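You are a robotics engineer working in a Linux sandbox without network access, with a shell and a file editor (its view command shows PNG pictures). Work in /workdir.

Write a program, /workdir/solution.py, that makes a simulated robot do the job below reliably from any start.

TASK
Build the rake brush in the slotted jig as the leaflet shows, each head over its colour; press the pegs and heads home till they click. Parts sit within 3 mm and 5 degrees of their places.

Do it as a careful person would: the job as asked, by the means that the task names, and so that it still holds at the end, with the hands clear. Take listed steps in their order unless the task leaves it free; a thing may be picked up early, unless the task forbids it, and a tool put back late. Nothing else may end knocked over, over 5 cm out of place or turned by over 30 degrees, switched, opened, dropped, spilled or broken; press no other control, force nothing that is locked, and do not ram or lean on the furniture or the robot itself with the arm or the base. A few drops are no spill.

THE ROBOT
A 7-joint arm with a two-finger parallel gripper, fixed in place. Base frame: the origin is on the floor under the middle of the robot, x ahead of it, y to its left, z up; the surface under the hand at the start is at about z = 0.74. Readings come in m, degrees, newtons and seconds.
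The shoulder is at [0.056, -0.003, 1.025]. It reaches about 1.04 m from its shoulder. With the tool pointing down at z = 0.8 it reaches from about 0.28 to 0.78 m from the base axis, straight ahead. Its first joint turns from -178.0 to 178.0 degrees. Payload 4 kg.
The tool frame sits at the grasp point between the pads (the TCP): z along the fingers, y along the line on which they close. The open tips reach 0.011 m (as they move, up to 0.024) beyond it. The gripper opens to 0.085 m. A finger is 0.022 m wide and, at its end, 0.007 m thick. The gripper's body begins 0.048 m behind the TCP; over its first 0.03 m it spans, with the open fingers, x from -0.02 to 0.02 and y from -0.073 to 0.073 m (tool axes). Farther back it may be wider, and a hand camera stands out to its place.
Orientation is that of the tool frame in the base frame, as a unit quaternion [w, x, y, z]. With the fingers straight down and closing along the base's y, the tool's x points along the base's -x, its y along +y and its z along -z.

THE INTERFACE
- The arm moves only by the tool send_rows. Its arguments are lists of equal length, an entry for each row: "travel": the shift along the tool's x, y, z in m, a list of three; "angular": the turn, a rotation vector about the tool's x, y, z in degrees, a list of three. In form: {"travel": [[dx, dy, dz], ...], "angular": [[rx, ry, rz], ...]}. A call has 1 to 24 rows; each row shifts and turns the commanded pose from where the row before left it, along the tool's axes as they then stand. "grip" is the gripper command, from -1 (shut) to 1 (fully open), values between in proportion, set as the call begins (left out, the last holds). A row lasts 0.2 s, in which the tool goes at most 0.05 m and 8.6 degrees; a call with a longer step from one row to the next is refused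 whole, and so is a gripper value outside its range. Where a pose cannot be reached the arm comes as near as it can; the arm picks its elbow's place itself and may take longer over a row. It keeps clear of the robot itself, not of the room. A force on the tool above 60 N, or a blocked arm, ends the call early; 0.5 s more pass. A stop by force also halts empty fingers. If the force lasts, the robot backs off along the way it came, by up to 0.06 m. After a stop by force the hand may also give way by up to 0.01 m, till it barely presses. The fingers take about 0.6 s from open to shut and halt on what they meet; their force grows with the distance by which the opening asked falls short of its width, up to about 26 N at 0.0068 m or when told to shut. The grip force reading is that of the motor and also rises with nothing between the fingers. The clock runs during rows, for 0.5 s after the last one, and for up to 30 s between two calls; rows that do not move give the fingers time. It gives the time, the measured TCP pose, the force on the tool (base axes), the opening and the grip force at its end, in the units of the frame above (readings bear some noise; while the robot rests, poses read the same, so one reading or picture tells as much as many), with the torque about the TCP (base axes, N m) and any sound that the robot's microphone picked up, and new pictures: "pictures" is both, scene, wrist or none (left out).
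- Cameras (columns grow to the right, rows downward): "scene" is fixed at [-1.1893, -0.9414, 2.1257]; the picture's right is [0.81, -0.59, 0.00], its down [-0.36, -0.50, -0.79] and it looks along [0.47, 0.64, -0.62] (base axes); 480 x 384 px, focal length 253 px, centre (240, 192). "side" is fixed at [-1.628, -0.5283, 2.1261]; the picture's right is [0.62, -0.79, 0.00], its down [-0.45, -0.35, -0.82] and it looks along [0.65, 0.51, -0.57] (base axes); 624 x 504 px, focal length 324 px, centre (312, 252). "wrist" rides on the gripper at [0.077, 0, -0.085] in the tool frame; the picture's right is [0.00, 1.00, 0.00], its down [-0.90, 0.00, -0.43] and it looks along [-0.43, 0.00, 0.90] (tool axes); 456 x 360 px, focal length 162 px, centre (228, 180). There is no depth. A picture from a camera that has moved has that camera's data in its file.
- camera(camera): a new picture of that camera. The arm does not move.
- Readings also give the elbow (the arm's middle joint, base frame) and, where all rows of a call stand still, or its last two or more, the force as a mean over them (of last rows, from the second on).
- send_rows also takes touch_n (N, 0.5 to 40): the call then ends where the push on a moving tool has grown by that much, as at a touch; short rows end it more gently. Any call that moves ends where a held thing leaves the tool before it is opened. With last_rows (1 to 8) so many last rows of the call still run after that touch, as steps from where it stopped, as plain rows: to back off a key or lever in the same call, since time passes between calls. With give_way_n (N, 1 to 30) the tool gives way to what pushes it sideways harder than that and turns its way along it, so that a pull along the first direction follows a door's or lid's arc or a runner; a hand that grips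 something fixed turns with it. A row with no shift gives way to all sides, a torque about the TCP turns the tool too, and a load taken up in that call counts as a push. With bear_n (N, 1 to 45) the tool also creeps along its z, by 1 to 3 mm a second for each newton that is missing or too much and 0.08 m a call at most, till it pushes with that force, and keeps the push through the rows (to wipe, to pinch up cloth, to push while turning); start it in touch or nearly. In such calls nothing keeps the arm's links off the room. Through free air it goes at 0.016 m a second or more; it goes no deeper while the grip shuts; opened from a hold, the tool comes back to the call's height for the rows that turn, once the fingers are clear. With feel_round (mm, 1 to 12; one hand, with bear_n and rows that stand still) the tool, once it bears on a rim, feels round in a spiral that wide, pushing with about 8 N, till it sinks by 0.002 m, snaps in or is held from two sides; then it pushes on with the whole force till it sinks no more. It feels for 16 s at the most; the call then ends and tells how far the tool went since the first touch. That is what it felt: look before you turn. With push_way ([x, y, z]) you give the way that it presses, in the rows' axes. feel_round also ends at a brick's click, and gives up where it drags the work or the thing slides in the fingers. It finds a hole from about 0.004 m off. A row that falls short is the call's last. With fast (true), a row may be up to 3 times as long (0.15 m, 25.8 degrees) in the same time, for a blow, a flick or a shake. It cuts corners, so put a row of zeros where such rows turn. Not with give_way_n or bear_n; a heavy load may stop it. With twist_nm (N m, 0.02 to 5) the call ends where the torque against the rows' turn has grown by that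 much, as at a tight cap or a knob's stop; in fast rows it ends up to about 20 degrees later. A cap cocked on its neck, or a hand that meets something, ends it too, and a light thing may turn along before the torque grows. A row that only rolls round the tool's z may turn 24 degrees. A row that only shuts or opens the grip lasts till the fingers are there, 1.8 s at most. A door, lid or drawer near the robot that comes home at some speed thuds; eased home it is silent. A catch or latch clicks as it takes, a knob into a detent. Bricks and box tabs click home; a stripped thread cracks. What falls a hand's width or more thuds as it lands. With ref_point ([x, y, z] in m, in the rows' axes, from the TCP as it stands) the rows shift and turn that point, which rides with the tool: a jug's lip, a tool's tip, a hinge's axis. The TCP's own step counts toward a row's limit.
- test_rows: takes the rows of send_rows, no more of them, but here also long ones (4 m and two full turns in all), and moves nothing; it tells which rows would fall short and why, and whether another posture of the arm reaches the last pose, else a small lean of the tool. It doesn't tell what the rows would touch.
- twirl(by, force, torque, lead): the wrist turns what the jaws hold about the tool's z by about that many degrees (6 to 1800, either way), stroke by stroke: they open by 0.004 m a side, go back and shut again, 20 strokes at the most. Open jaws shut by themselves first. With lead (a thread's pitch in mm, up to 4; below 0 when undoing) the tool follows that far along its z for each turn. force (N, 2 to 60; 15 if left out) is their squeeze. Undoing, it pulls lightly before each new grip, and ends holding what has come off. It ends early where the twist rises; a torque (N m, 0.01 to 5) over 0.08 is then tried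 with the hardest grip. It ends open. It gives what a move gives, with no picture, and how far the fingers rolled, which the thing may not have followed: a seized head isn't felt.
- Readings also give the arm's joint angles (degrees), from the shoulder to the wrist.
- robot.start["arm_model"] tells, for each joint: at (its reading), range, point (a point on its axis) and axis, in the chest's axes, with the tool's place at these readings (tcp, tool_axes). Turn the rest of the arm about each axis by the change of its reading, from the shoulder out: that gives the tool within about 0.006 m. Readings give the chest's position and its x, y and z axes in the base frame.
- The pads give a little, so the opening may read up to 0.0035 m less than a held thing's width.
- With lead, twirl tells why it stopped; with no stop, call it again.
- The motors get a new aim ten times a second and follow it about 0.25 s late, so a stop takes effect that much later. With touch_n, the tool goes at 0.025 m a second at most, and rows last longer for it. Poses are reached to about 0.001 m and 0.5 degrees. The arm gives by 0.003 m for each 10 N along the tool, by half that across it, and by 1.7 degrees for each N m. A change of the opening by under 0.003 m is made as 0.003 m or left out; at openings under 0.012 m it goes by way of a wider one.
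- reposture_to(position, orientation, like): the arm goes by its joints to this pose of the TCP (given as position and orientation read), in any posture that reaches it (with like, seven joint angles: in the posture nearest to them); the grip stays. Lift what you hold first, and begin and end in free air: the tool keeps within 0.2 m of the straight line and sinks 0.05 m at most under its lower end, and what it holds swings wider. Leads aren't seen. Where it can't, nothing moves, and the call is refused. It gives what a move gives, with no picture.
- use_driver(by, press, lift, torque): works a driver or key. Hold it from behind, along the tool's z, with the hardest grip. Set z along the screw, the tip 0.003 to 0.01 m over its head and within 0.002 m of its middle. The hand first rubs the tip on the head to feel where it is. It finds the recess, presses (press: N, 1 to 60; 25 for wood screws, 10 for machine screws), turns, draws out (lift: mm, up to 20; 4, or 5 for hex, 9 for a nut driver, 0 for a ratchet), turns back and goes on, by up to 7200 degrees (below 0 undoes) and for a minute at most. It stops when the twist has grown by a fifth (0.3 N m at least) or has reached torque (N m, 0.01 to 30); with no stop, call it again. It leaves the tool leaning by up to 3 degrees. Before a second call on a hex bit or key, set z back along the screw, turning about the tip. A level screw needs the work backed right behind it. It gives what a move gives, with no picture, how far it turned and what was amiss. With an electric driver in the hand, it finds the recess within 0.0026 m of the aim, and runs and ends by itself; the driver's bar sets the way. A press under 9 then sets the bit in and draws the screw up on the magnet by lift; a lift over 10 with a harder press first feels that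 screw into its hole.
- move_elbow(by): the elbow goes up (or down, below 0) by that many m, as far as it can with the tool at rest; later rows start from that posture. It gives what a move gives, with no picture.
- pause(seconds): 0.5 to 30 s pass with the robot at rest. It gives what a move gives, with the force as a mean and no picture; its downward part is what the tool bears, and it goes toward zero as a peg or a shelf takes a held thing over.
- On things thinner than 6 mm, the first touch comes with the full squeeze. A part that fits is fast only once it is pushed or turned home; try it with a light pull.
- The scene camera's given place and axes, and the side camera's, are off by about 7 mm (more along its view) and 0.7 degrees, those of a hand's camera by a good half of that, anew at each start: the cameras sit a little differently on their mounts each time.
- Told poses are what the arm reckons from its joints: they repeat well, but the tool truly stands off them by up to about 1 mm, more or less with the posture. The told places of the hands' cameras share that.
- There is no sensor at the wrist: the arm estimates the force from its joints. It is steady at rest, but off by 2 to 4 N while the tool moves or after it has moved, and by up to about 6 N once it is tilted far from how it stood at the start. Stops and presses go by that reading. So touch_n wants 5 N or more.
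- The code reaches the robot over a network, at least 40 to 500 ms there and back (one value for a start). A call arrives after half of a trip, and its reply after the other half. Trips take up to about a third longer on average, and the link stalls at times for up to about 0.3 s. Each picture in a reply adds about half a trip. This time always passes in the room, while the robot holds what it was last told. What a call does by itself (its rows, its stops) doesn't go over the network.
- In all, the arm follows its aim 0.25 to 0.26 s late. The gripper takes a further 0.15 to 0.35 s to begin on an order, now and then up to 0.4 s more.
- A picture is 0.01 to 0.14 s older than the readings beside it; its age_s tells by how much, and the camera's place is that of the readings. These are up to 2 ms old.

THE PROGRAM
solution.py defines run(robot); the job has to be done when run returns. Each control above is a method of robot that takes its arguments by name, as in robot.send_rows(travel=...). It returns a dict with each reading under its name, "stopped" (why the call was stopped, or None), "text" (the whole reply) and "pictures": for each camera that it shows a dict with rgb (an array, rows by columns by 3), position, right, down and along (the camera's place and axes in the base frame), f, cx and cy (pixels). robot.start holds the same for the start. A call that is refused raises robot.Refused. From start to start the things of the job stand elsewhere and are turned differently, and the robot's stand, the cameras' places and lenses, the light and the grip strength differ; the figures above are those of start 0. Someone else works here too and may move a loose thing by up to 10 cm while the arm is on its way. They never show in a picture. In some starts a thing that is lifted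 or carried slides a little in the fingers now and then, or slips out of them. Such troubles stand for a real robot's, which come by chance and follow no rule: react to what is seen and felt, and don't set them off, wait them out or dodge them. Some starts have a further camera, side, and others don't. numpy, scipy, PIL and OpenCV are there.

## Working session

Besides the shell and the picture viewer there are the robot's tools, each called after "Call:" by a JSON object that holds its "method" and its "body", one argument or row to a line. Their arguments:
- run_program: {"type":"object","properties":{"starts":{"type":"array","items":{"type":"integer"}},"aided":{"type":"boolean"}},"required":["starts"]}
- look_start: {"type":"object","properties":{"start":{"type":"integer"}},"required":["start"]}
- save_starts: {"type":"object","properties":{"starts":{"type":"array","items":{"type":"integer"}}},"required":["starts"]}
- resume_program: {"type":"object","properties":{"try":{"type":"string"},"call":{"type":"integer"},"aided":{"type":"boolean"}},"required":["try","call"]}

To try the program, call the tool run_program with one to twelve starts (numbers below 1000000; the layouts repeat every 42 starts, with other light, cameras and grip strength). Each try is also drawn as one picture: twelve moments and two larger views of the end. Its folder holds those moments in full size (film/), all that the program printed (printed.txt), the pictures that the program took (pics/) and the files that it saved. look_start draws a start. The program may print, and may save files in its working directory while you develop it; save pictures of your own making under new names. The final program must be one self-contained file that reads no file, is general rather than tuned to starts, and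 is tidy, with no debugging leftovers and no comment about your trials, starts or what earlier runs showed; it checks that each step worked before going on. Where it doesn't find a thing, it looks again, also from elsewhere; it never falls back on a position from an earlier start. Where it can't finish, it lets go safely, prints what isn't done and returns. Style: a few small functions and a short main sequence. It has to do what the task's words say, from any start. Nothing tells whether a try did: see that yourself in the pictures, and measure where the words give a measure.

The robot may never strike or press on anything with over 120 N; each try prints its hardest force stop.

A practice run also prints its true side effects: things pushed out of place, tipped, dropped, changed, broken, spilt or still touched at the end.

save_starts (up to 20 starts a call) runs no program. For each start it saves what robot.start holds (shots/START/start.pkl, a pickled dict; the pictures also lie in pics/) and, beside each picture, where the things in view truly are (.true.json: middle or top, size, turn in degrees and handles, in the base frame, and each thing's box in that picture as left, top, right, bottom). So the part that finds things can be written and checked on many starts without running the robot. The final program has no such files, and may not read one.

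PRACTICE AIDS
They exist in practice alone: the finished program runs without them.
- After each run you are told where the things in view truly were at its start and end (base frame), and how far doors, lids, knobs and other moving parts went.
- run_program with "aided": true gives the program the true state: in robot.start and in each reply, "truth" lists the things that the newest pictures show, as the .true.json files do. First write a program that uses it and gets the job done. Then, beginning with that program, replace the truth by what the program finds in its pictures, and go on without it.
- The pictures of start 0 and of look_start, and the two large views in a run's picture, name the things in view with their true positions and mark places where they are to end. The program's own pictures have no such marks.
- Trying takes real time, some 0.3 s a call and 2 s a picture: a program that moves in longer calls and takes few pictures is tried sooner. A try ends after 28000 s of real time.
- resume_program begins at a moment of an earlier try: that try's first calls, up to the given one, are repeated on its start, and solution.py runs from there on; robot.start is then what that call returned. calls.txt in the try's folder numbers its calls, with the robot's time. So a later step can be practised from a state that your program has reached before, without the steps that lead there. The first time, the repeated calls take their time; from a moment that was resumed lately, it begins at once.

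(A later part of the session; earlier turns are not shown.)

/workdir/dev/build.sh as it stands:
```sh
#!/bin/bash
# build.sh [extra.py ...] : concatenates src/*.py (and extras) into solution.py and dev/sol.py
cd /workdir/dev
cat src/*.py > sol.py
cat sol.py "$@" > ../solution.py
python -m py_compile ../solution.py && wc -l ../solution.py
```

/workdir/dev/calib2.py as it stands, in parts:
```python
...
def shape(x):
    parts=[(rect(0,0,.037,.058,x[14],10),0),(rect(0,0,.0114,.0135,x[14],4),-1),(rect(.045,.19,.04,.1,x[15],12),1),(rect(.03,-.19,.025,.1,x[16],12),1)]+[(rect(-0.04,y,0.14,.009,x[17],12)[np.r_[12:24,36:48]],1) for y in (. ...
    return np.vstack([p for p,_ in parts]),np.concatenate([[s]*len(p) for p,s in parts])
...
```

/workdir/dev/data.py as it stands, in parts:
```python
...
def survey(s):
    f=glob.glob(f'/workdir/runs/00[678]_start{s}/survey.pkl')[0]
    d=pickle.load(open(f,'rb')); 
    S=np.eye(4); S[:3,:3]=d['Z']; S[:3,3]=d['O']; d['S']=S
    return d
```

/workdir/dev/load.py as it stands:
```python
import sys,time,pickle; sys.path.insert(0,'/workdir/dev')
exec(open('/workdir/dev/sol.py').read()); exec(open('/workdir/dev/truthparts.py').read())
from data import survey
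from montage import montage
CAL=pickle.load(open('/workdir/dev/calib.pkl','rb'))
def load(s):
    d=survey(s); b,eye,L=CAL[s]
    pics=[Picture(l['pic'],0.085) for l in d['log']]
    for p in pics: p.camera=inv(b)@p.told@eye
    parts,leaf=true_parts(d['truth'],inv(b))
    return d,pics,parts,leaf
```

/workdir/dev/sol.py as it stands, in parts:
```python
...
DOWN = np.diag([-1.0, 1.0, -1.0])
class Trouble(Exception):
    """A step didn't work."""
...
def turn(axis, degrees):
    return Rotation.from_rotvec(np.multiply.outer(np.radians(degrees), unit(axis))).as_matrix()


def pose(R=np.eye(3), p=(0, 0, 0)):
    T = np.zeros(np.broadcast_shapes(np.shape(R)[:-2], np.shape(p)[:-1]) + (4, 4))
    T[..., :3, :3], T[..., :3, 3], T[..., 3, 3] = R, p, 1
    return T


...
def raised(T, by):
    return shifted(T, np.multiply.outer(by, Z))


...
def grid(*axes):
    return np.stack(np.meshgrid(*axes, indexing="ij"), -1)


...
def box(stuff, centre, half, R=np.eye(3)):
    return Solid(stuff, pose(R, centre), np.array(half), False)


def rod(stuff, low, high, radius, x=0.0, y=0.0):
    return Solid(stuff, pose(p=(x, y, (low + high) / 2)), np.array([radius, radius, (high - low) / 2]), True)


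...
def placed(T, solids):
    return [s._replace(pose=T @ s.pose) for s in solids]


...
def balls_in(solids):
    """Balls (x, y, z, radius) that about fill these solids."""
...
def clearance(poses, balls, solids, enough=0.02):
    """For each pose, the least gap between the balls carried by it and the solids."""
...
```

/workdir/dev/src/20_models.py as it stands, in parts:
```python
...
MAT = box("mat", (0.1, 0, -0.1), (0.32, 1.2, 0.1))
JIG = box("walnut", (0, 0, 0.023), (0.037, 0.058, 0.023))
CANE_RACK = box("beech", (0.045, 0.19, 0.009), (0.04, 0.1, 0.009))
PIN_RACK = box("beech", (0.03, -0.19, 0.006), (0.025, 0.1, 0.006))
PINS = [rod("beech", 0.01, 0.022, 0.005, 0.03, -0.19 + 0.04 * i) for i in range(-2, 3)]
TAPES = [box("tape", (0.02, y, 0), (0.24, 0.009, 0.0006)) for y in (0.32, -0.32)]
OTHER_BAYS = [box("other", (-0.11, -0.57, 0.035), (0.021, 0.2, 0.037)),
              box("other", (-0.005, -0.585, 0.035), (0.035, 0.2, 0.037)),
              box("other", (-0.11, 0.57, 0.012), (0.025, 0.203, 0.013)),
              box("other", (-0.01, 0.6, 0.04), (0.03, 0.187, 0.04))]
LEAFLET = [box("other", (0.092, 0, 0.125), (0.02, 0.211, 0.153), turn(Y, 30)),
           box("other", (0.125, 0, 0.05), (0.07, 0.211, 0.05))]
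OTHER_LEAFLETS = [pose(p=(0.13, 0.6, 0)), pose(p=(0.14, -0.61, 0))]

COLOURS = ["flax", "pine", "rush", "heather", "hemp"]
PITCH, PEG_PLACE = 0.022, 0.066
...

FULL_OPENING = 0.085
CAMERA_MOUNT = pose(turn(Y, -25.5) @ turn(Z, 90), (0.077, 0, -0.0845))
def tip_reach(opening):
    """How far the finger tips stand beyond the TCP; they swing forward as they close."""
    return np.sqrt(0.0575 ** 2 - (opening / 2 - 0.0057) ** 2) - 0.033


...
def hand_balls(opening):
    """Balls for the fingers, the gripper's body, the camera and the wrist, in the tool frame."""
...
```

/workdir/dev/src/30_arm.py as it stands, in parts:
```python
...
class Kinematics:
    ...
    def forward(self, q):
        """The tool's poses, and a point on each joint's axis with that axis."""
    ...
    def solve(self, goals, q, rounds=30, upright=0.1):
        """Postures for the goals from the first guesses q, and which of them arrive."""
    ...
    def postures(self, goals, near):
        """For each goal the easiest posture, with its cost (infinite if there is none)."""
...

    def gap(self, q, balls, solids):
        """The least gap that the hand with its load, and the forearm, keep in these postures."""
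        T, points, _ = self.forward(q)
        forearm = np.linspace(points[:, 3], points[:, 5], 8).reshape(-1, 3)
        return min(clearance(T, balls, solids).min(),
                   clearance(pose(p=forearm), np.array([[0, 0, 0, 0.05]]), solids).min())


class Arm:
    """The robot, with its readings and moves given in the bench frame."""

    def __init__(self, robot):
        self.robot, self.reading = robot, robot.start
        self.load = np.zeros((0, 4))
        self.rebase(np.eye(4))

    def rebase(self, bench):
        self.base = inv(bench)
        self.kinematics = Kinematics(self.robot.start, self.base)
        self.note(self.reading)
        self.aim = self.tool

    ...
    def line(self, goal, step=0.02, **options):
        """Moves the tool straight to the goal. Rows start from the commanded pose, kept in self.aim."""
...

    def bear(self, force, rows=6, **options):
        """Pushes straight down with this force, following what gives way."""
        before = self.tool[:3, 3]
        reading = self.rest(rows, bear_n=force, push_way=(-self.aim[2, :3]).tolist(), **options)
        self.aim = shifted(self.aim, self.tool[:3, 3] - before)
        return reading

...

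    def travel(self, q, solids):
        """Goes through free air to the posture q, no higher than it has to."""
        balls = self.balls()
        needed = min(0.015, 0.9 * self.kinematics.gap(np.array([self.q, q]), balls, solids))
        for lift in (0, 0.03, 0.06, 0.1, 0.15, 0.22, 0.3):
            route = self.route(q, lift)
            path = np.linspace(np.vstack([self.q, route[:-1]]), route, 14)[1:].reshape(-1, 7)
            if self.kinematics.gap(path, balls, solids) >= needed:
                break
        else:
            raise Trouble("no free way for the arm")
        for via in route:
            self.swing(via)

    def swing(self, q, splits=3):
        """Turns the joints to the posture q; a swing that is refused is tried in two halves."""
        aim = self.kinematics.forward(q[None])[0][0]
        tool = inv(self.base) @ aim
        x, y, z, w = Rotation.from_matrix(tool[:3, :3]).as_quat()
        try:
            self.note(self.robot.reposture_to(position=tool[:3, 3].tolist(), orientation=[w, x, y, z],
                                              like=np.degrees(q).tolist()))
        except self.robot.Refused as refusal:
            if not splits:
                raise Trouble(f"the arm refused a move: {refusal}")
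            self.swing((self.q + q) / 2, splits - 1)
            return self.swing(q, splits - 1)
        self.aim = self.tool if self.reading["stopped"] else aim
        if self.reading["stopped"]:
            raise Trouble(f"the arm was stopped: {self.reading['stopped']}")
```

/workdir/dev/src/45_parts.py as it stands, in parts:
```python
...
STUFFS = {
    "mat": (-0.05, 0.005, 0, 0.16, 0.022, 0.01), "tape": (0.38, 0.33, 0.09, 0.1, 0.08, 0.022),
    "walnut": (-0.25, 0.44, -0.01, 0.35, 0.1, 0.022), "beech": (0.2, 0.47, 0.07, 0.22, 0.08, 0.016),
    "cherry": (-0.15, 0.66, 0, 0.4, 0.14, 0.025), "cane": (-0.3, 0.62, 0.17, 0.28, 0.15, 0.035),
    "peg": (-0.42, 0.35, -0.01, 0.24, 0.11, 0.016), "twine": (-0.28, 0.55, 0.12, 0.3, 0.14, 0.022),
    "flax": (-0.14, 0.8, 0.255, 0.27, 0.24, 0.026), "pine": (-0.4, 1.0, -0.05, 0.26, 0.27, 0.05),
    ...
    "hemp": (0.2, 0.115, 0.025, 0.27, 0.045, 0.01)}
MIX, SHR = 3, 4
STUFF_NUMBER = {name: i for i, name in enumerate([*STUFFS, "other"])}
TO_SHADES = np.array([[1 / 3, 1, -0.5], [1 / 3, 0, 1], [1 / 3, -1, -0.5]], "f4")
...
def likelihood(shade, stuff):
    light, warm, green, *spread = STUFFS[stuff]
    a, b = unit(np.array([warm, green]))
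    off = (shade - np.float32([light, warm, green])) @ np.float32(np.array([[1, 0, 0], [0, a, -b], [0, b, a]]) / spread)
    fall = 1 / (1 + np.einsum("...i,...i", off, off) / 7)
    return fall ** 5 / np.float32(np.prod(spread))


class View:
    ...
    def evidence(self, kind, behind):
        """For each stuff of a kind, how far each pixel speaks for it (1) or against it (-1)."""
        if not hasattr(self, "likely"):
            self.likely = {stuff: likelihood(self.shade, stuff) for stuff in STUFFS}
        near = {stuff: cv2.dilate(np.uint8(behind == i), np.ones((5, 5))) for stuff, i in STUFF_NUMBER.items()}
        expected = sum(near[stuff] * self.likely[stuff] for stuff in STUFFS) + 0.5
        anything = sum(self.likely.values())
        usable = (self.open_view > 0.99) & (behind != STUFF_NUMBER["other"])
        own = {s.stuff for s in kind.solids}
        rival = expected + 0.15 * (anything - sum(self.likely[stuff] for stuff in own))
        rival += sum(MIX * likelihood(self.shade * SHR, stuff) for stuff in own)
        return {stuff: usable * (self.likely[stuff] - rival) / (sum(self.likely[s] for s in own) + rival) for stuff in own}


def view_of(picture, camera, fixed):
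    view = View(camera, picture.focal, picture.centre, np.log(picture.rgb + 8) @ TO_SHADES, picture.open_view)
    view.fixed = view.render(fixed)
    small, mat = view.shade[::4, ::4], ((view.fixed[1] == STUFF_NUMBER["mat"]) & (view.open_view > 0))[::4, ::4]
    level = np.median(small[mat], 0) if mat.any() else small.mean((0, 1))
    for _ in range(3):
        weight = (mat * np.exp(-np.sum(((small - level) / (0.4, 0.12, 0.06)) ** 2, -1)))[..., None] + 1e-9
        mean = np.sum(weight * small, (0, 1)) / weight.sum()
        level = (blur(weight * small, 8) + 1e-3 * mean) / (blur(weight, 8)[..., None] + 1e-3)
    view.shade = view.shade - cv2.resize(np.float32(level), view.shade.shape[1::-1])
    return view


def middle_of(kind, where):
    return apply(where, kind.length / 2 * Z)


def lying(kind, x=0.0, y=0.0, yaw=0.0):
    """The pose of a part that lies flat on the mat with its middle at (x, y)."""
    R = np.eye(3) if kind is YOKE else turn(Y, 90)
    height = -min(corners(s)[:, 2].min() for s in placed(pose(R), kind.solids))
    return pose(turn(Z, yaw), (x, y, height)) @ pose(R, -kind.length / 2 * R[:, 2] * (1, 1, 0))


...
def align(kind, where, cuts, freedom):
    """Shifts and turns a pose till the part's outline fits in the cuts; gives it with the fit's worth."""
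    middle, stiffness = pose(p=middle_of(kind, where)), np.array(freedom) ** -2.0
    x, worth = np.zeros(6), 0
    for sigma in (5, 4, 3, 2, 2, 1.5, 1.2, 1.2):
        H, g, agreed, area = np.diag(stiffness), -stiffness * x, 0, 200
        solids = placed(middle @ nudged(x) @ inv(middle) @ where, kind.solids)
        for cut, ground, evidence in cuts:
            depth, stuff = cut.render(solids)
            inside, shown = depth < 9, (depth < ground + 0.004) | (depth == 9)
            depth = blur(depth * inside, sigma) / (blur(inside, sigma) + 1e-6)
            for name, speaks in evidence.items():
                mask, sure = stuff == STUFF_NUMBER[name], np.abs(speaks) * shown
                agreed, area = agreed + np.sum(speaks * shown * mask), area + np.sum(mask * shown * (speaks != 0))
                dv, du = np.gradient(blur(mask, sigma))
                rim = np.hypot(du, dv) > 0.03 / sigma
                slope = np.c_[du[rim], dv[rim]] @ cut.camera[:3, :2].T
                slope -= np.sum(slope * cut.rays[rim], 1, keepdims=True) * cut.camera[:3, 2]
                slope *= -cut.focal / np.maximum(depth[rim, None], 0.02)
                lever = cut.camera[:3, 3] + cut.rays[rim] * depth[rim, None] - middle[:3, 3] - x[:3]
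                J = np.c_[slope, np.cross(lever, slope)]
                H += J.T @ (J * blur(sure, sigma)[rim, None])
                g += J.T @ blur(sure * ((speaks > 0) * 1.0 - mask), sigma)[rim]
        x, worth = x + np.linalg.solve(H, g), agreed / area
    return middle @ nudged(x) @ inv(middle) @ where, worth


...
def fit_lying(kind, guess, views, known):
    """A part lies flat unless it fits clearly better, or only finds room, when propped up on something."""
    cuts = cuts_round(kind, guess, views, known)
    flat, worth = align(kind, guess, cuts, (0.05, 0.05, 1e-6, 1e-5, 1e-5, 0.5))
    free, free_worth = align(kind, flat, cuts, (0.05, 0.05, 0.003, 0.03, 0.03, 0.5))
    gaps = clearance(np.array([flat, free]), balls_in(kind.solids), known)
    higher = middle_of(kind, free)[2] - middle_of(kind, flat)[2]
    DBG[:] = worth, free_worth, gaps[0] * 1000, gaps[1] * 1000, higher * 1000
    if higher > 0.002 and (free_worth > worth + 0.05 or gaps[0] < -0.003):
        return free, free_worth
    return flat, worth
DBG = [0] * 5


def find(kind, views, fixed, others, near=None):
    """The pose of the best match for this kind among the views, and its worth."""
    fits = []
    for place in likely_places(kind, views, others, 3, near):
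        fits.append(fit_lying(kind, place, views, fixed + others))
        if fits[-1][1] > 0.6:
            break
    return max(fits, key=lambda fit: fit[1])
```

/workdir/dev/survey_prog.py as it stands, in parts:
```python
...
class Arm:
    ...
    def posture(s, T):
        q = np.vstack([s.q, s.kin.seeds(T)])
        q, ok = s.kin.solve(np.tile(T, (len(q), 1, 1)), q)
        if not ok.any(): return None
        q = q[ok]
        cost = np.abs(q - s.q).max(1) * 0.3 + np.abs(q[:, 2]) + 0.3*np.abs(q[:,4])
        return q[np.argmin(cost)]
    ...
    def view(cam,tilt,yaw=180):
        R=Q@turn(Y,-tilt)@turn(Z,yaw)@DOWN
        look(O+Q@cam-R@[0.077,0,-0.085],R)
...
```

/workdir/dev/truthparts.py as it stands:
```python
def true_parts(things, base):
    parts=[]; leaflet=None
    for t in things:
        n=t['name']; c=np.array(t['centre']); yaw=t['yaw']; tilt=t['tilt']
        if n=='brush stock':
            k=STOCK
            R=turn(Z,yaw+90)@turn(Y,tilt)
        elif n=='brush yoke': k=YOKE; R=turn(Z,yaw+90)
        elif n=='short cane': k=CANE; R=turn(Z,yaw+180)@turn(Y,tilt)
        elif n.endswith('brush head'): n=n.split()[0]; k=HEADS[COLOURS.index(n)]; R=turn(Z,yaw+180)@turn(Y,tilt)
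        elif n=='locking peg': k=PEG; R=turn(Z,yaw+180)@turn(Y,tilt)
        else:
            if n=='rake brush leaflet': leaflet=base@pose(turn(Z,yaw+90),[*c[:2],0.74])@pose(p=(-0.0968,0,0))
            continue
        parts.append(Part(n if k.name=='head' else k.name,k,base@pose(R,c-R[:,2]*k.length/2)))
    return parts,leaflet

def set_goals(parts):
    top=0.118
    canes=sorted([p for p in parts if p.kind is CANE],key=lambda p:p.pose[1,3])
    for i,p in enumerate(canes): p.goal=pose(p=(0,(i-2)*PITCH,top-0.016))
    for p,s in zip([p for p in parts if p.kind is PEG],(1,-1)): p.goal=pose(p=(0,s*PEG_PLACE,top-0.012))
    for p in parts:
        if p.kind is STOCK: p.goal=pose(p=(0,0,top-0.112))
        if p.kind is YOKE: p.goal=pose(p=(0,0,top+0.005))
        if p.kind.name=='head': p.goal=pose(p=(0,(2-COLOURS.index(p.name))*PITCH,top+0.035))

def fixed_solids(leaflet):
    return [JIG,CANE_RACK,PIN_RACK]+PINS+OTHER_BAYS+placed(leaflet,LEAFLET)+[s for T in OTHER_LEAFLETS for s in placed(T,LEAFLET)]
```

View /workdir/view/m.png

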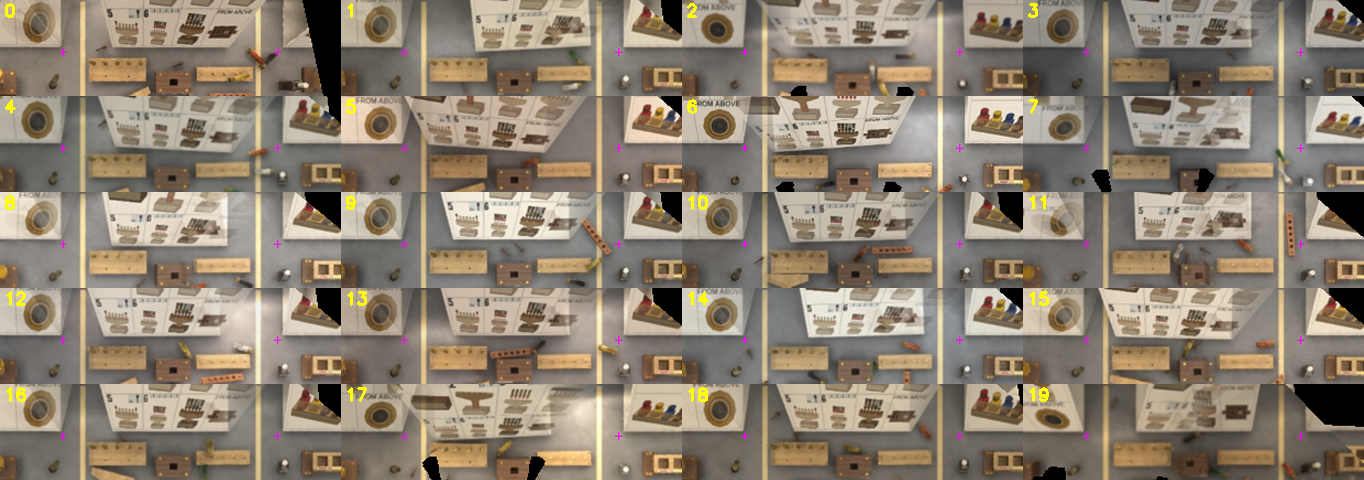

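```bash
cd /workdir/dev; python - <<'EOF'
p='/workdir/dev/src/20_models.py'; s=open(p).read()
s=s.replace('OTHER_LEAFLETS = [pose(p=(0.13, 0.6, 0)), pose(p=(0.14, -0.61, 0))]','''OTHER_LEAFLETS = placed(pose(p=(0.118, 0.6, 0)), LEAFLET) + placed(pose(p=(0.118, -0.615, 0)), LEAFLET)
FIXED = [MAT, JIG, LABEL, CANE_RACK, PIN_RACK] + PINS + TAPES + OTHER_BAYS + OTHER_LEAFLETS''')
s=s.replace('CANE_RACK = box','LABEL = box("other", (-0.037, 0, 0.024), (0.0003, 0.058, 0.019))\nCANE_RACK = box',1)
s=s.replace('(0.02, 0.211, 0.153)','(0.022, 0.214, 0.154)').replace('(0.07, 0.211, 0.05)','(0.07, 0.214, 0.05)')
a=s.index('COLOURS = '); b=s.index('FULL_OPENING')
s=s[:a]+'''CANE_HOLES = [(0.067, 0.19 + 0.041 * i, 0.005) for i in range(-2, 3)]
COLOURS = ["flax", "pine", "rush", "heather", "hemp"]
PITCH, PEG_PLACE = 0.022, 0.066

# width: between the pads; grippable: the stretch that they may take, best at "balance"; home: the height of the
# lower end in the finished brush; entry: its height where it meets its place; release: where the fingers let go.
Kind = namedtuple("Kind", "name length width grippable balance home entry release solids")
STOCK = Kind("stock", 0.112, 0.026, (0.002, 0.062), 0.08, 0.006, 0.046, 0.026,
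             [box("beech", (0, 0, 0.05), (0.011, 0.013, 0.05)), box("beech", (0, 0, 0.101), (0.011, 0.076, 0.011))]
             + [box("beech", (0, 0.038 * s, 0.0855), (0.011, 0.034, 0.01), turn(X, 21.5 * s)) for s in (1, -1)])
CANE = Kind("cane", 0.066, 0.012, (0.024, 0.065), 0.055, 0.102, 0.118, 0.102,
            [rod("cane", 0, 0.066, 0.006), rod("cane", 0.016, 0.021, 0.008)])
YOKE = Kind("yoke", 0.01, 0.022, (-0.075, 0.075), 0, 0.123, 0.168, 0.123,
            [box("cherry", (0, 0, 0.005), (0.011, 0.076, 0.005))])
PEG = Kind("peg", 0.041, 0.013, (0.027, 0.041), 0.034, 0.106, 0.133, 0.113,
           [rod("peg", 0, 0.027, 0.003), rod("peg", 0.027, 0.041, 0.0065)])
HEADS = [Kind(f"{colour} head", 0.068, 0.018, (0.004, 0.066), 0.03, 0.153, 0.168, 0.153,
              [rod("twine", 0, 0.014, 0.0093), rod(colour, 0.014, 0.068, 0.0093)]) for colour in COLOURS]

'''+s[b:]
open(p,'w').write(s)

p='/workdir/dev/src/30_arm.py'; s=open(p).read()
a=s.index('    def gap(self'); b=s.index('class Arm')
s=s[:a]+'''    def gaps(self, q, balls, solids):
        """For each posture, the least gap that the hand with its load, and the forearm, keep."""
        T, points, _ = self.forward(q)
        forearm = pose(p=np.linspace(points[:, 3], points[:, 5], 8).reshape(-1, 3))
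        return np.minimum(clearance(T, balls, solids),
                          clearance(forearm, np.array([[0, 0, 0, 0.05]]), solids).reshape(8, -1).min(0))


'''+s[b:]
a=s.index('    def travel(self'); b=s.index('    def swing(')
s=s[:a]+'''    def travel(self, goal, posture, solids):
        """Goes through free air to the goal, in about this posture and no higher than it has to."""
        q = self.kinematics.solve(goal[None], posture[None], upright=0.02)[0][0]
        balls, ends = self.balls(), np.array([self.tool[:3, 3], goal[:3, 3]])
        at_ends = self.kinematics.gaps(np.array([self.q, q]), balls, solids)
        for lift in (0, 0.03, 0.06, 0.1, 0.15, 0.22, 0.3):
            route = self.route(q, lift)
            path = np.linspace(np.vstack([self.q, route[:-1]]), route, 14)[1:].reshape(-1, 7)
            away = norm(self.kinematics.forward(path)[0][:, None, :3, 3] - ends, axis=2)
            needed = np.min(np.minimum(at_ends - 0.001, at_ends / 3) + 0.05 * np.maximum(away - 0.04, 0), 1)
            if np.all(self.kinematics.gaps(path, balls, solids) >= np.minimum(needed, 0.015)):
                break
        else:
            raise Trouble("no free way for the arm")
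        for via in route:
            self.swing(via)

'''+s[b:]
s=s.replace('''    def bear(self''','''    def lower(self, goal, force=7):
        """Goes gently down to the goal, or to a touch; gives the height that is left."""
        self.line(goal, touch_n=force)
        return self.tool[2, 3] - goal[2, 3]

    def bear(self''')
open(p,'w').write(s)

p='/workdir/dev/src/45_parts.py'; s=open(p).read()
s=s.replace("MIX, SHR = 3, 4\n","")
a=s.index('        own = {s.stuff'); b=s.index('def view_of')
s=s[:a]+'''        own = {s.stuff for s in kind.solids}
        expected += sum(3 * likelihood(4 * self.shade, stuff) for stuff in own)  # rims, half mixed with the mat
        mine = sum(self.likely[stuff] for stuff in own)
        foreign = 0.15 * (anything - mine)
        return {stuff: usable * (self.likely[stuff] - expected - 0.5 * foreign) / (mine + expected + foreign)
                for stuff in own}


'''+s[b:]
s=s.replace('''    view.shade = view.shade - cv2.resize(np.float32(level), view.shade.shape[1::-1])
''','''    view.shade = view.shade - cv2.resize(np.float32(level), view.shade.shape[1::-1])
    glare = (picture.rgb.max(-1) > 235) & (view.shade[..., 0] > 0.1) & (view.shade[..., 1] < 0.1)
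    view.shade[glare, 1:] = STUFFS["hemp"][1:3]
''')
s=s.replace('''        H, g, agreed, area = np.diag(stiffness), -stiffness * x, 0, 200
''','''        H, g, votes = np.diag(stiffness), -stiffness * x, {s.stuff: [] for s in kind.solids}
''').replace('''                agreed, area = agreed + np.sum(speaks * shown * mask), area + np.sum(mask * shown * (speaks != 0))
''','''                votes[name] += [speaks[mask & (sure > 0)]]
''').replace('''        x, worth = x + np.linalg.solve(H, g), agreed / area
''','''        x = x + np.linalg.solve(H, g)
    worth = np.mean([sum(map(np.sum, v)) / (sum(map(len, v)) + 100) for v in votes.values()])
''').replace("    x, worth = np.zeros(6), 0\n","    x = np.zeros(6)\n")
s=s.replace('''    if higher > 0.002 and (free_worth > worth + 0.05 or gaps[0] < -0.003):
        return free, free_worth
    return flat, worth
DBG = [0] * 5
''','''    if higher > 0.002 and (free_worth > worth + 0.08 or gaps[0] < -0.003):
        return free, free_worth + 30 * min(gaps[1] + 0.005, 0)
    return flat, worth + 30 * min(gaps[0] + 0.005, 0)
''').replace("    DBG[:] = worth, free_worth, gaps[0] * 1000, gaps[1] * 1000, higher * 1000\n","")
s=s.replace("if fits[-1][1] > 0.6:","if fits[-1][1] > 0.45:")
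open(p,'w').write(s)
p='/workdir/dev/truthparts.py'; s=open(p).read()
s=s[:s.index('def set_goals')].replace("parts.append(Part(n if k.name=='head' else k.name,k,","parts.append(Part(k,").replace("base@pose(R,c-R[:,2]*k.length/2)))","None)); parts[-1].pose=base@pose(R,c-R[:,2]*k.length/2)")
s+='''def fixed_solids(leaflet):
    return FIXED+placed(leaflet,LEAFLET)
'''
open(p,'w').write(s)
EOF
cat > src/50_plan.py <<'EOF'

# ---------------------------------------------------------------- choosing grasps

class Part:
    """A part of the brush, with its pose as last known (None: not found) and the pose meant for it."""

    def __init__(self, kind, place):
        self.kind, self.pose, self.mounted = kind, None, False
        self.home = pose(p=(0, place or 0, kind.home))

    def solids(self):
        return [] if self.pose is None else placed(self.pose, self.kind.solids)


Grasps = namedtuple("Grasps", "tools costs width")
Plan = namedtuple("Plan", "cost width gape pick pick_posture put put_posture")
HOVER = 0.035


def spins(kind, step):
    """The turns about its own axis after which a part looks the same."""
    return pose(turn(Z, np.arange(0, 360, 180 if kind in (STOCK, YOKE) else step)))


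def tools_at(R, middle, bite, width):
    """Tool poses whose tips reach by "bite" beyond a middle, as far as the mat lets them; and that bite."""
    overhang = 0.011 * np.abs(R[:, 2, 0]) + (width / 2 + 0.011) * np.abs(R[:, 2, 1]) + 0.0012
    deepest = (middle[:, 2] - overhang) / np.maximum(-R[:, 2, 2], 0.1)
    bite = np.minimum(bite, deepest - 0.4 * (0.012 - bite))
    return pose(R, middle + (bite - tip_reach(width))[:, None] * R[:, :, 2]), bite


def side_grasps(kind, where):
    """Grasps across a part's length."""
    low, high = kind.grippable
    frames = where @ spins(kind, 15) @ (pose(np.array([Z, X, Y]).T, 0.005 * Z) if kind is YOKE else np.eye(4))
    places = np.linspace(low, high, 1 + int((high - low) / (0.0149 if kind is YOKE else 0.0029)))
    frame, place, lean, bite, side = grid(range(len(frames)), places, np.arange(0, 151, 7.5), (0.012, 0.007, 0.002),
                                          (0, 180)).reshape(-1, 5).T
    frames = frames[frame.astype(int)]
    R = frames[:, :3, :3] @ turn(Y, lean) @ DOWN @ turn(Z, side)
    tools, bite = tools_at(R, frames[:, :3, 3] + place[:, None] * frames[:, :3, 2], bite, kind.width)
    along, lean = np.arange(low, high, 0.001), np.radians(lean)[:, None]
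    across, behind = (along - place[:, None]) * np.sin(lean), (along - place[:, None]) * np.cos(lean) + bite[:, None]
    on_pad = (np.abs(across) < 0.0105) & (behind > 0.0005) & (behind < 0.035)
    contact = on_pad.sum(1)
    lever = np.abs((on_pad * along).sum(1) / np.maximum(contact, 1) - kind.balance)
    shallow = np.maximum(0.006 - (behind * on_pad).max(1), 0)
    costs = 0.06 * np.maximum(20 - contact, 0) + 25 * lever + 200 * shallow + 2 * np.abs(R[:, 2, 1]) + 0.8 * (1 + R[:, 2, 2])
    usable = (R[:, 2, 2] < -0.4) & (contact > 6)
    return Grasps(tools[usable], costs[usable], kind.width)


def end_grasps(kind, where):
    """Grasps from end to end, for a round part that lies too close to something for one across it."""
    spin, aside, bite, side = grid(np.arange(0, 360, 7.5), np.arange(-3, 4) * 0.003, (0.012, 0.005), (0, 180)).reshape(-1, 4).T
    R = where[:3, :3] @ turn(Z, spin) @ turn(X, 90) @ turn(Z, side)
    tools, bite = tools_at(R, middle_of(kind, where) + aside[:, None] * R[:, :, 0], bite, kind.length)
    usable = (R[:, 2, 2] < -0.6) & (bite > 0.001) & (kind not in (STOCK, YOKE))
    return Grasps(tools[usable], (2.5 + 80 * np.abs(aside) - 60 * bite + 1 + R[:, 2, 2])[usable], kind.length)


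def tightness(sweep, balls, solids):
    """A cost for passing close to things at any of these stacks of poses; infinite for no room."""
    gaps = np.full(len(sweep[0]), 0.004)
    for poses in sweep:
        free = gaps > 0.0008
        if free.any():
            gaps[free] = np.minimum(gaps[free], clearance(poses[free], balls, solids, 0.004))
    return np.where(gaps > 0.0008, 250 * (0.004 - gaps), np.inf)


def room_for(tools, opening, solids):
    """The tightness for the hand at these poses and above them."""
    balls, things = hand_balls(opening), [s for s in solids if s.stuff not in ("mat", "tape")]
    cost = tightness([raised(tools, h) for h in (0, 0.015, 0.04, 0.08, 0.13)], balls, things)
    return np.where(clearance(tools, balls, [MAT], 0.004) > 0.0003, cost, np.inf)


def plan_move(arm, kind, where, grasps, goals, solids, limit=np.inf):
    """The best way to take a part from where it lies to one of the goals, or None."""
    holds = inv(where) @ grasps.tools
    steep = -np.einsum("gk,nk->ng", goals[:, 2, :3], holds[:, :3, 2])
    costs = np.where(steep > 0.35, grasps.costs[:, None] + 1.5 * (1 - steep), np.inf)
    gapes = np.minimum(grasps.width + np.array([0.016, 0.007]), FULL_OPENING)
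    order = np.argsort(costs.min(1))
    best = None
    for batch in np.array_split(order, 1 + len(order) // 200):
        if not len(batch) or costs[batch[0]].min() + 0.8 > limit:
            break
        tools = grasps.tools[batch]
        tight = np.array([room_for(tools, gape, solids) for gape in gapes]) + [[0], [0.4]]
        own = tightness([tools], hand_balls(grasps.width + 0.01), placed(where, kind.solids))
        cost = costs[batch] + (tight.min(0) + own)[:, None]
        i, j = np.nonzero(cost < limit)
        if not len(i):
            continue
        puts = goals[j] @ holds[batch[i]]
        cost = cost[i, j] + room_for(puts, grasps.width + 0.008, solids)
        chosen = [k for k in np.argsort(cost)[:30] if cost[k] < limit]
        if not chosen:
            continue
        i, puts = i[chosen], puts[chosen]
        q_pick, pick_strain = arm.kinematics.postures(raised(tools[i], HOVER / 2), arm.q)
        q_put, put_strain = arm.kinematics.postures(raised(puts, HOVER / 2), q_pick)
        cost = cost[chosen] + pick_strain + put_strain
        k = cost.argmin()
        if cost[k] < limit:
            limit = cost[k]
            best = Plan(limit, grasps.width, gapes[tight[:, i[k]].argmin()], tools[i[k]], q_pick[k], puts[k], q_put[k])
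    return best


def plan_mounting(arm, part, where, solids, limit):
    kind = part.kind
    goals = raised(part.home, kind.release - kind.home) @ spins(kind, 30 if kind is PEG else 90)
    return plan_move(arm, kind, where, side_grasps(kind, where), goals, solids, limit)


def plan_parking(arm, part, solids, later):
    """A move to a free spot from which the part can well be mounted among the "later" solids, and that spot."""
    kind = part.kind
    spots = np.array([lying(kind, *spot) for spot in
                      grid((-0.15, -0.12, -0.09), np.arange(-0.27, 0.28, 0.03), (0, 90, 270)).reshape(-1, 3)])
    gaps = clearance(spots, balls_in(kind.solids), [s for s in solids + later if s.stuff not in ("mat", "tape")], 0.04)
    middles = np.array([middle_of(kind, spot) for spot in spots])
    appeal = 100 * gaps - 2 * norm(middles - middle_of(kind, part.pose), axis=1) - 2 * np.abs(middles[:, 1]) - 10 * np.abs(middles[:, 0] + 0.12)
    all_grasps = side_grasps(kind, part.pose), end_grasps(kind, part.pose)
    if not any(plan_move(arm, kind, part.pose, grasps, raised(part.pose, 0.06)[None], solids, 12) for grasps in all_grasps):
        return None
    for limit in (4.5, 7):
        for spot in [spots[i] for i in np.argsort(-appeal)[:12] if gaps[i] > 0.01]:
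            if plan_mounting(arm, part, spot, solids + later, limit):
                goals = raised(spot, 0.0005) @ spins(kind, 15)
                plans = [plan_move(arm, kind, part.pose, grasps, goals, solids, 3 * limit - 7) for grasps in all_grasps]
                if any(plans):
                    return min(filter(None, plans), key=lambda plan: plan.cost), spot
    return None
EOF
cat > plantest.py <<'EOF'
exec(open('/workdir/dev/load.py').read())
import os
class Rob: pass
def detected(s):
    f=f'/workdir/dev/cache/det{s}.pkl'
    if not os.path.exists(f):
        d,pics,parts,leaf=load(s); F=fixed_solids(leaf); canes=[pose(p=h) for h in CANE_HOLES]
        others=[x for c in canes for x in placed(c,CANE.solids)]; views=[view_of(p,p.camera,F) for p in pics[3:9]]; out=[]
        for kind in HEADS+[STOCK,YOKE,PEG,PEG]:
            where,worth=find(kind,views,F,others); others=others+placed(where,kind.solids)
            e=min(norm(middle_of(kind,p.pose)-middle_of(kind,where)) for p in parts if p.kind is kind)
            if e>0.004 or worth<0.35: print('det',s,kind.name,round(worth,2),round(e*1000))
            out.append(where)
        pickle.dump((out,leaf),open(f,'wb'))
    return pickle.load(open(f,'rb'))
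if __name__=='__main__':
  for s in map(int,sys.argv[1:]):
    d=survey(s); r=Rob(); r.start=d['start']; arm=Arm(r); arm.rebase(CAL[s][0])
    found,leaf=detected(s); F=fixed_solids(leaf)
    parts=[Part(STOCK,0)]+[Part(CANE,PITCH*i) for i in range(-2,3)]+[Part(YOKE,0),Part(PEG,-PEG_PLACE),Part(PEG,PEG_PLACE)]+[Part(HEADS[4-i],PITCH*(i-2)) for i in range(5)]
    for p,w in zip(parts,[found[5]]+[pose(p=h) for h in CANE_HOLES]+found[6:]+found[4::-1]): p.pose=w
    brush=[x for p in parts[:7] for x in placed(p.home,p.kind.solids)]
    out=[]; t0=time.time()
    for p in parts:
        if p.kind is not CANE:
            others=F+[x for o in parts if o is not p for x in o.solids()]
            pl=plan_mounting(arm,p,p.pose,others,7)
            if pl: out.append('%s %.1f'%(p.kind.name[:4],pl.cost))
            else:
                pk=plan_parking(arm,p,others,[])
                out.append('%s P%s%.1f'%(p.kind.name[:4],'e' if pk[0].width>0.03 else '',pk[0].cost) if pk else '%s NONE%s'%(p.kind.name[:4],(middle_of(p.kind,p.pose)*1000).round().astype(int).tolist()))
        p.pose=p.home
    print(s,'%.0fs'%(time.time()-t0),' | '.join(out),flush=True)
EOF
mkdir -p cache; ./build.sh; export OMP_NUM_THREADS=1; (python plantest.py 0 1 2 3 4 5 6 7 8 9 > /tmp/a.txt 2>&1 &) ; python plantest.py 10 11 12 13 14 15 16 17 18 19 > /tmp/b.txt 2>&1; sleep 15; cat /tmp/a.txt /tmp/b.txt
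```

```text
862 ../solution.py
det 0 pine head 0.56 15
det 0 heather head 0.13 4
0 19s stoc 3.4 | yoke 0.9 | peg Pe4.9 | peg Pe5.1 | hemp P0.6 | heat P2.2 | rush 2.5 | pine P3.0 | flax 4.2
1 6s stoc 3.3 | yoke 1.1 | peg 2.7 | peg NONE[1, -74, 6] | hemp 2.9 | heat 5.9 | rush P2.1 | pine 2.2 | flax 2.4
2 6s stoc 5.3 | yoke 0.8 | peg NONE[97, 141, 6] | peg P1.8 | hemp P2.7 | heat 1.9 | rush 2.5 | pine 1.9 | flax 2.7
det 3 flax head 0.58 6
3 6s stoc 3.7 | yoke 1.2 | peg 4.2 | peg P2.8 | hemp P2.1 | heat 2.7 | rush 2.3 | pine 3.1 | flax 2.6
4 7s stoc 3.6 | yoke 0.9 | peg 3.4 | peg NONE[200, 246, 6] | hemp 2.4 | heat 2.4 | rush 2.0 | pine P1.8 | flax 2.3
det 5 rush head 0.57 6
5 6s stoc 3.9 | yoke 0.9 | peg P1.9 | peg 2.8 | hemp 2.7 | heat 1.8 | rush 3.0 | pine P2.1 | flax 2.4
6 7s stoc 5.9 | yoke 3.0 | peg 4.3 | peg P1.3 | hemp 2.3 | heat P2.5 | rush 1.9 | pine 5.8 | flax 2.7
det 7 heather head 0.39 4
7 6s stoc 4.9 | yoke 0.8 | peg P1.7 | peg NONE[93, 273, 7] | hemp 2.1 | heat 1.9 | rush P1.6 | pine 2.3 | flax 2.6
det 8 hemp head 0.65 6
8 3s stoc 3.3 | yoke 0.9 | peg 2.6 | peg 3.0 | hemp 2.0 | heat 3.1 | rush 2.5 | pine 2.0 | flax 1.9
9 9s stoc 3.3 | yoke NONE[133, -310, 5] | peg P1.1 | peg P1.7 | hemp 2.8 | heat 2.7 | rush 3.3 | pine 2.5 | flax 1.8
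10 5s stoc 3.8 | yoke 2.6 | peg NONE[-6, -107, 6] | peg P1.7 | hemp 2.3 | heat 2.0 | rush 1.9 | pine 3.9 | flax 2.4
11 8s stoc 3.3 | yoke NONE[142, -352, 5] | peg P1.5 | peg P1.8 | hemp P1.2 | heat 3.3 | rush 4.0 | pine 5.3 | flax 2.3
det 12 hemp head 0.31 122
12 5s stoc 3.4 | yoke 0.9 | peg 2.4 | peg 2.9 | hemp 1.9 | heat P1.0 | rush 1.9 | pine 1.6 | flax P1.1
13 15s stoc 3.4 | yoke NONE[63, 0, 5] | peg 3.0 | peg Pe4.0 | hemp P1.1 | heat P2.0 | rush 2.0 | pine 2.4 | flax P3.3
14 10s stoc 3.7 | yoke 1.2 | peg P1.6 | peg 2.2 | hemp 1.4 | heat 2.4 | rush Pe4.3 | pine P1.4 | flax 3.6
15 3s stoc 3.5 | yoke 1.3 | peg NONE[94, -18, 7] | peg NONE[-3, 85, 6] | hemp 2.3 | heat 2.5 | rush 3.1 | pine 2.1 | flax 4.3
16 8s stoc 3.7 | yoke 1.4 | peg 2.4 | peg NONE[103, 175, 6] | hemp 2.8 | heat 3.6 | rush 2.8 | pine 3.3 | flax P1.6
17 5s stoc 5.7 | yoke 2.1 | peg 4.1 | peg P1.9 | hemp 2.4 | heat 5.5 | rush 5.8 | pine 2.0 | flax 3.6
det 18 flax head 0.55 4
det 18 heather head 0.49 10
det 18 hemp head 0.66 4
det 18 stock 0.89 4
det 18 yoke 0.46 4
det 18 peg 0.74 4
det 18 peg 0.7 4
18 10s stoc 3.5 | yoke 2.2 | peg NONE[182, 278, 6] | peg P4.6 | hemp 3.1 | heat 2.3 | rush 2.3 | pine 2.9 | flax Pe3.4
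19 8s stoc 3.0 | yoke 1.1 | peg 3.7 | peg 3.4 | hemp 2.9 | heat 3.0 | rush P1.4 | pine NONE[-19, -346, 9] | flax 2.4
```

```bash
cd /workdir; ls dev dev/src; cat dev/build.sh
```

```text
dev:
build.sh
cache
calib.pkl
calib1.py
calib2.py
data.py
dettest.py
edge0.py
exp1.py
exp2.py
exp3.py
geo1.py
geo2.npy
geo2.py
geo3.npy
geo3.py
geo4.py
geo5.py
kin.py
leaf.py
lib0.py
load.py
montage.py
plantest.py
plot.py
prep.py
sol.py
src
stats.pkl
stats.py
survey_prog.py
t1.py
t2.py
t3.py
t4.py
t5.py
truth.py
truthparts.py

dev/src:
10_base.py
20_models.py
30_arm.py
40_bench.py
45_parts.py
50_plan.py
#!/bin/bash
# build.sh [extra.py ...] : concatenates src/*.py (and extras) into solution.py and dev/sol.py
cd /workdir/dev
cat src/*.py > sol.py
cat sol.py "$@" > ../solution.py
python -m py_compile ../solution.py && wc -l ../solution.py
```

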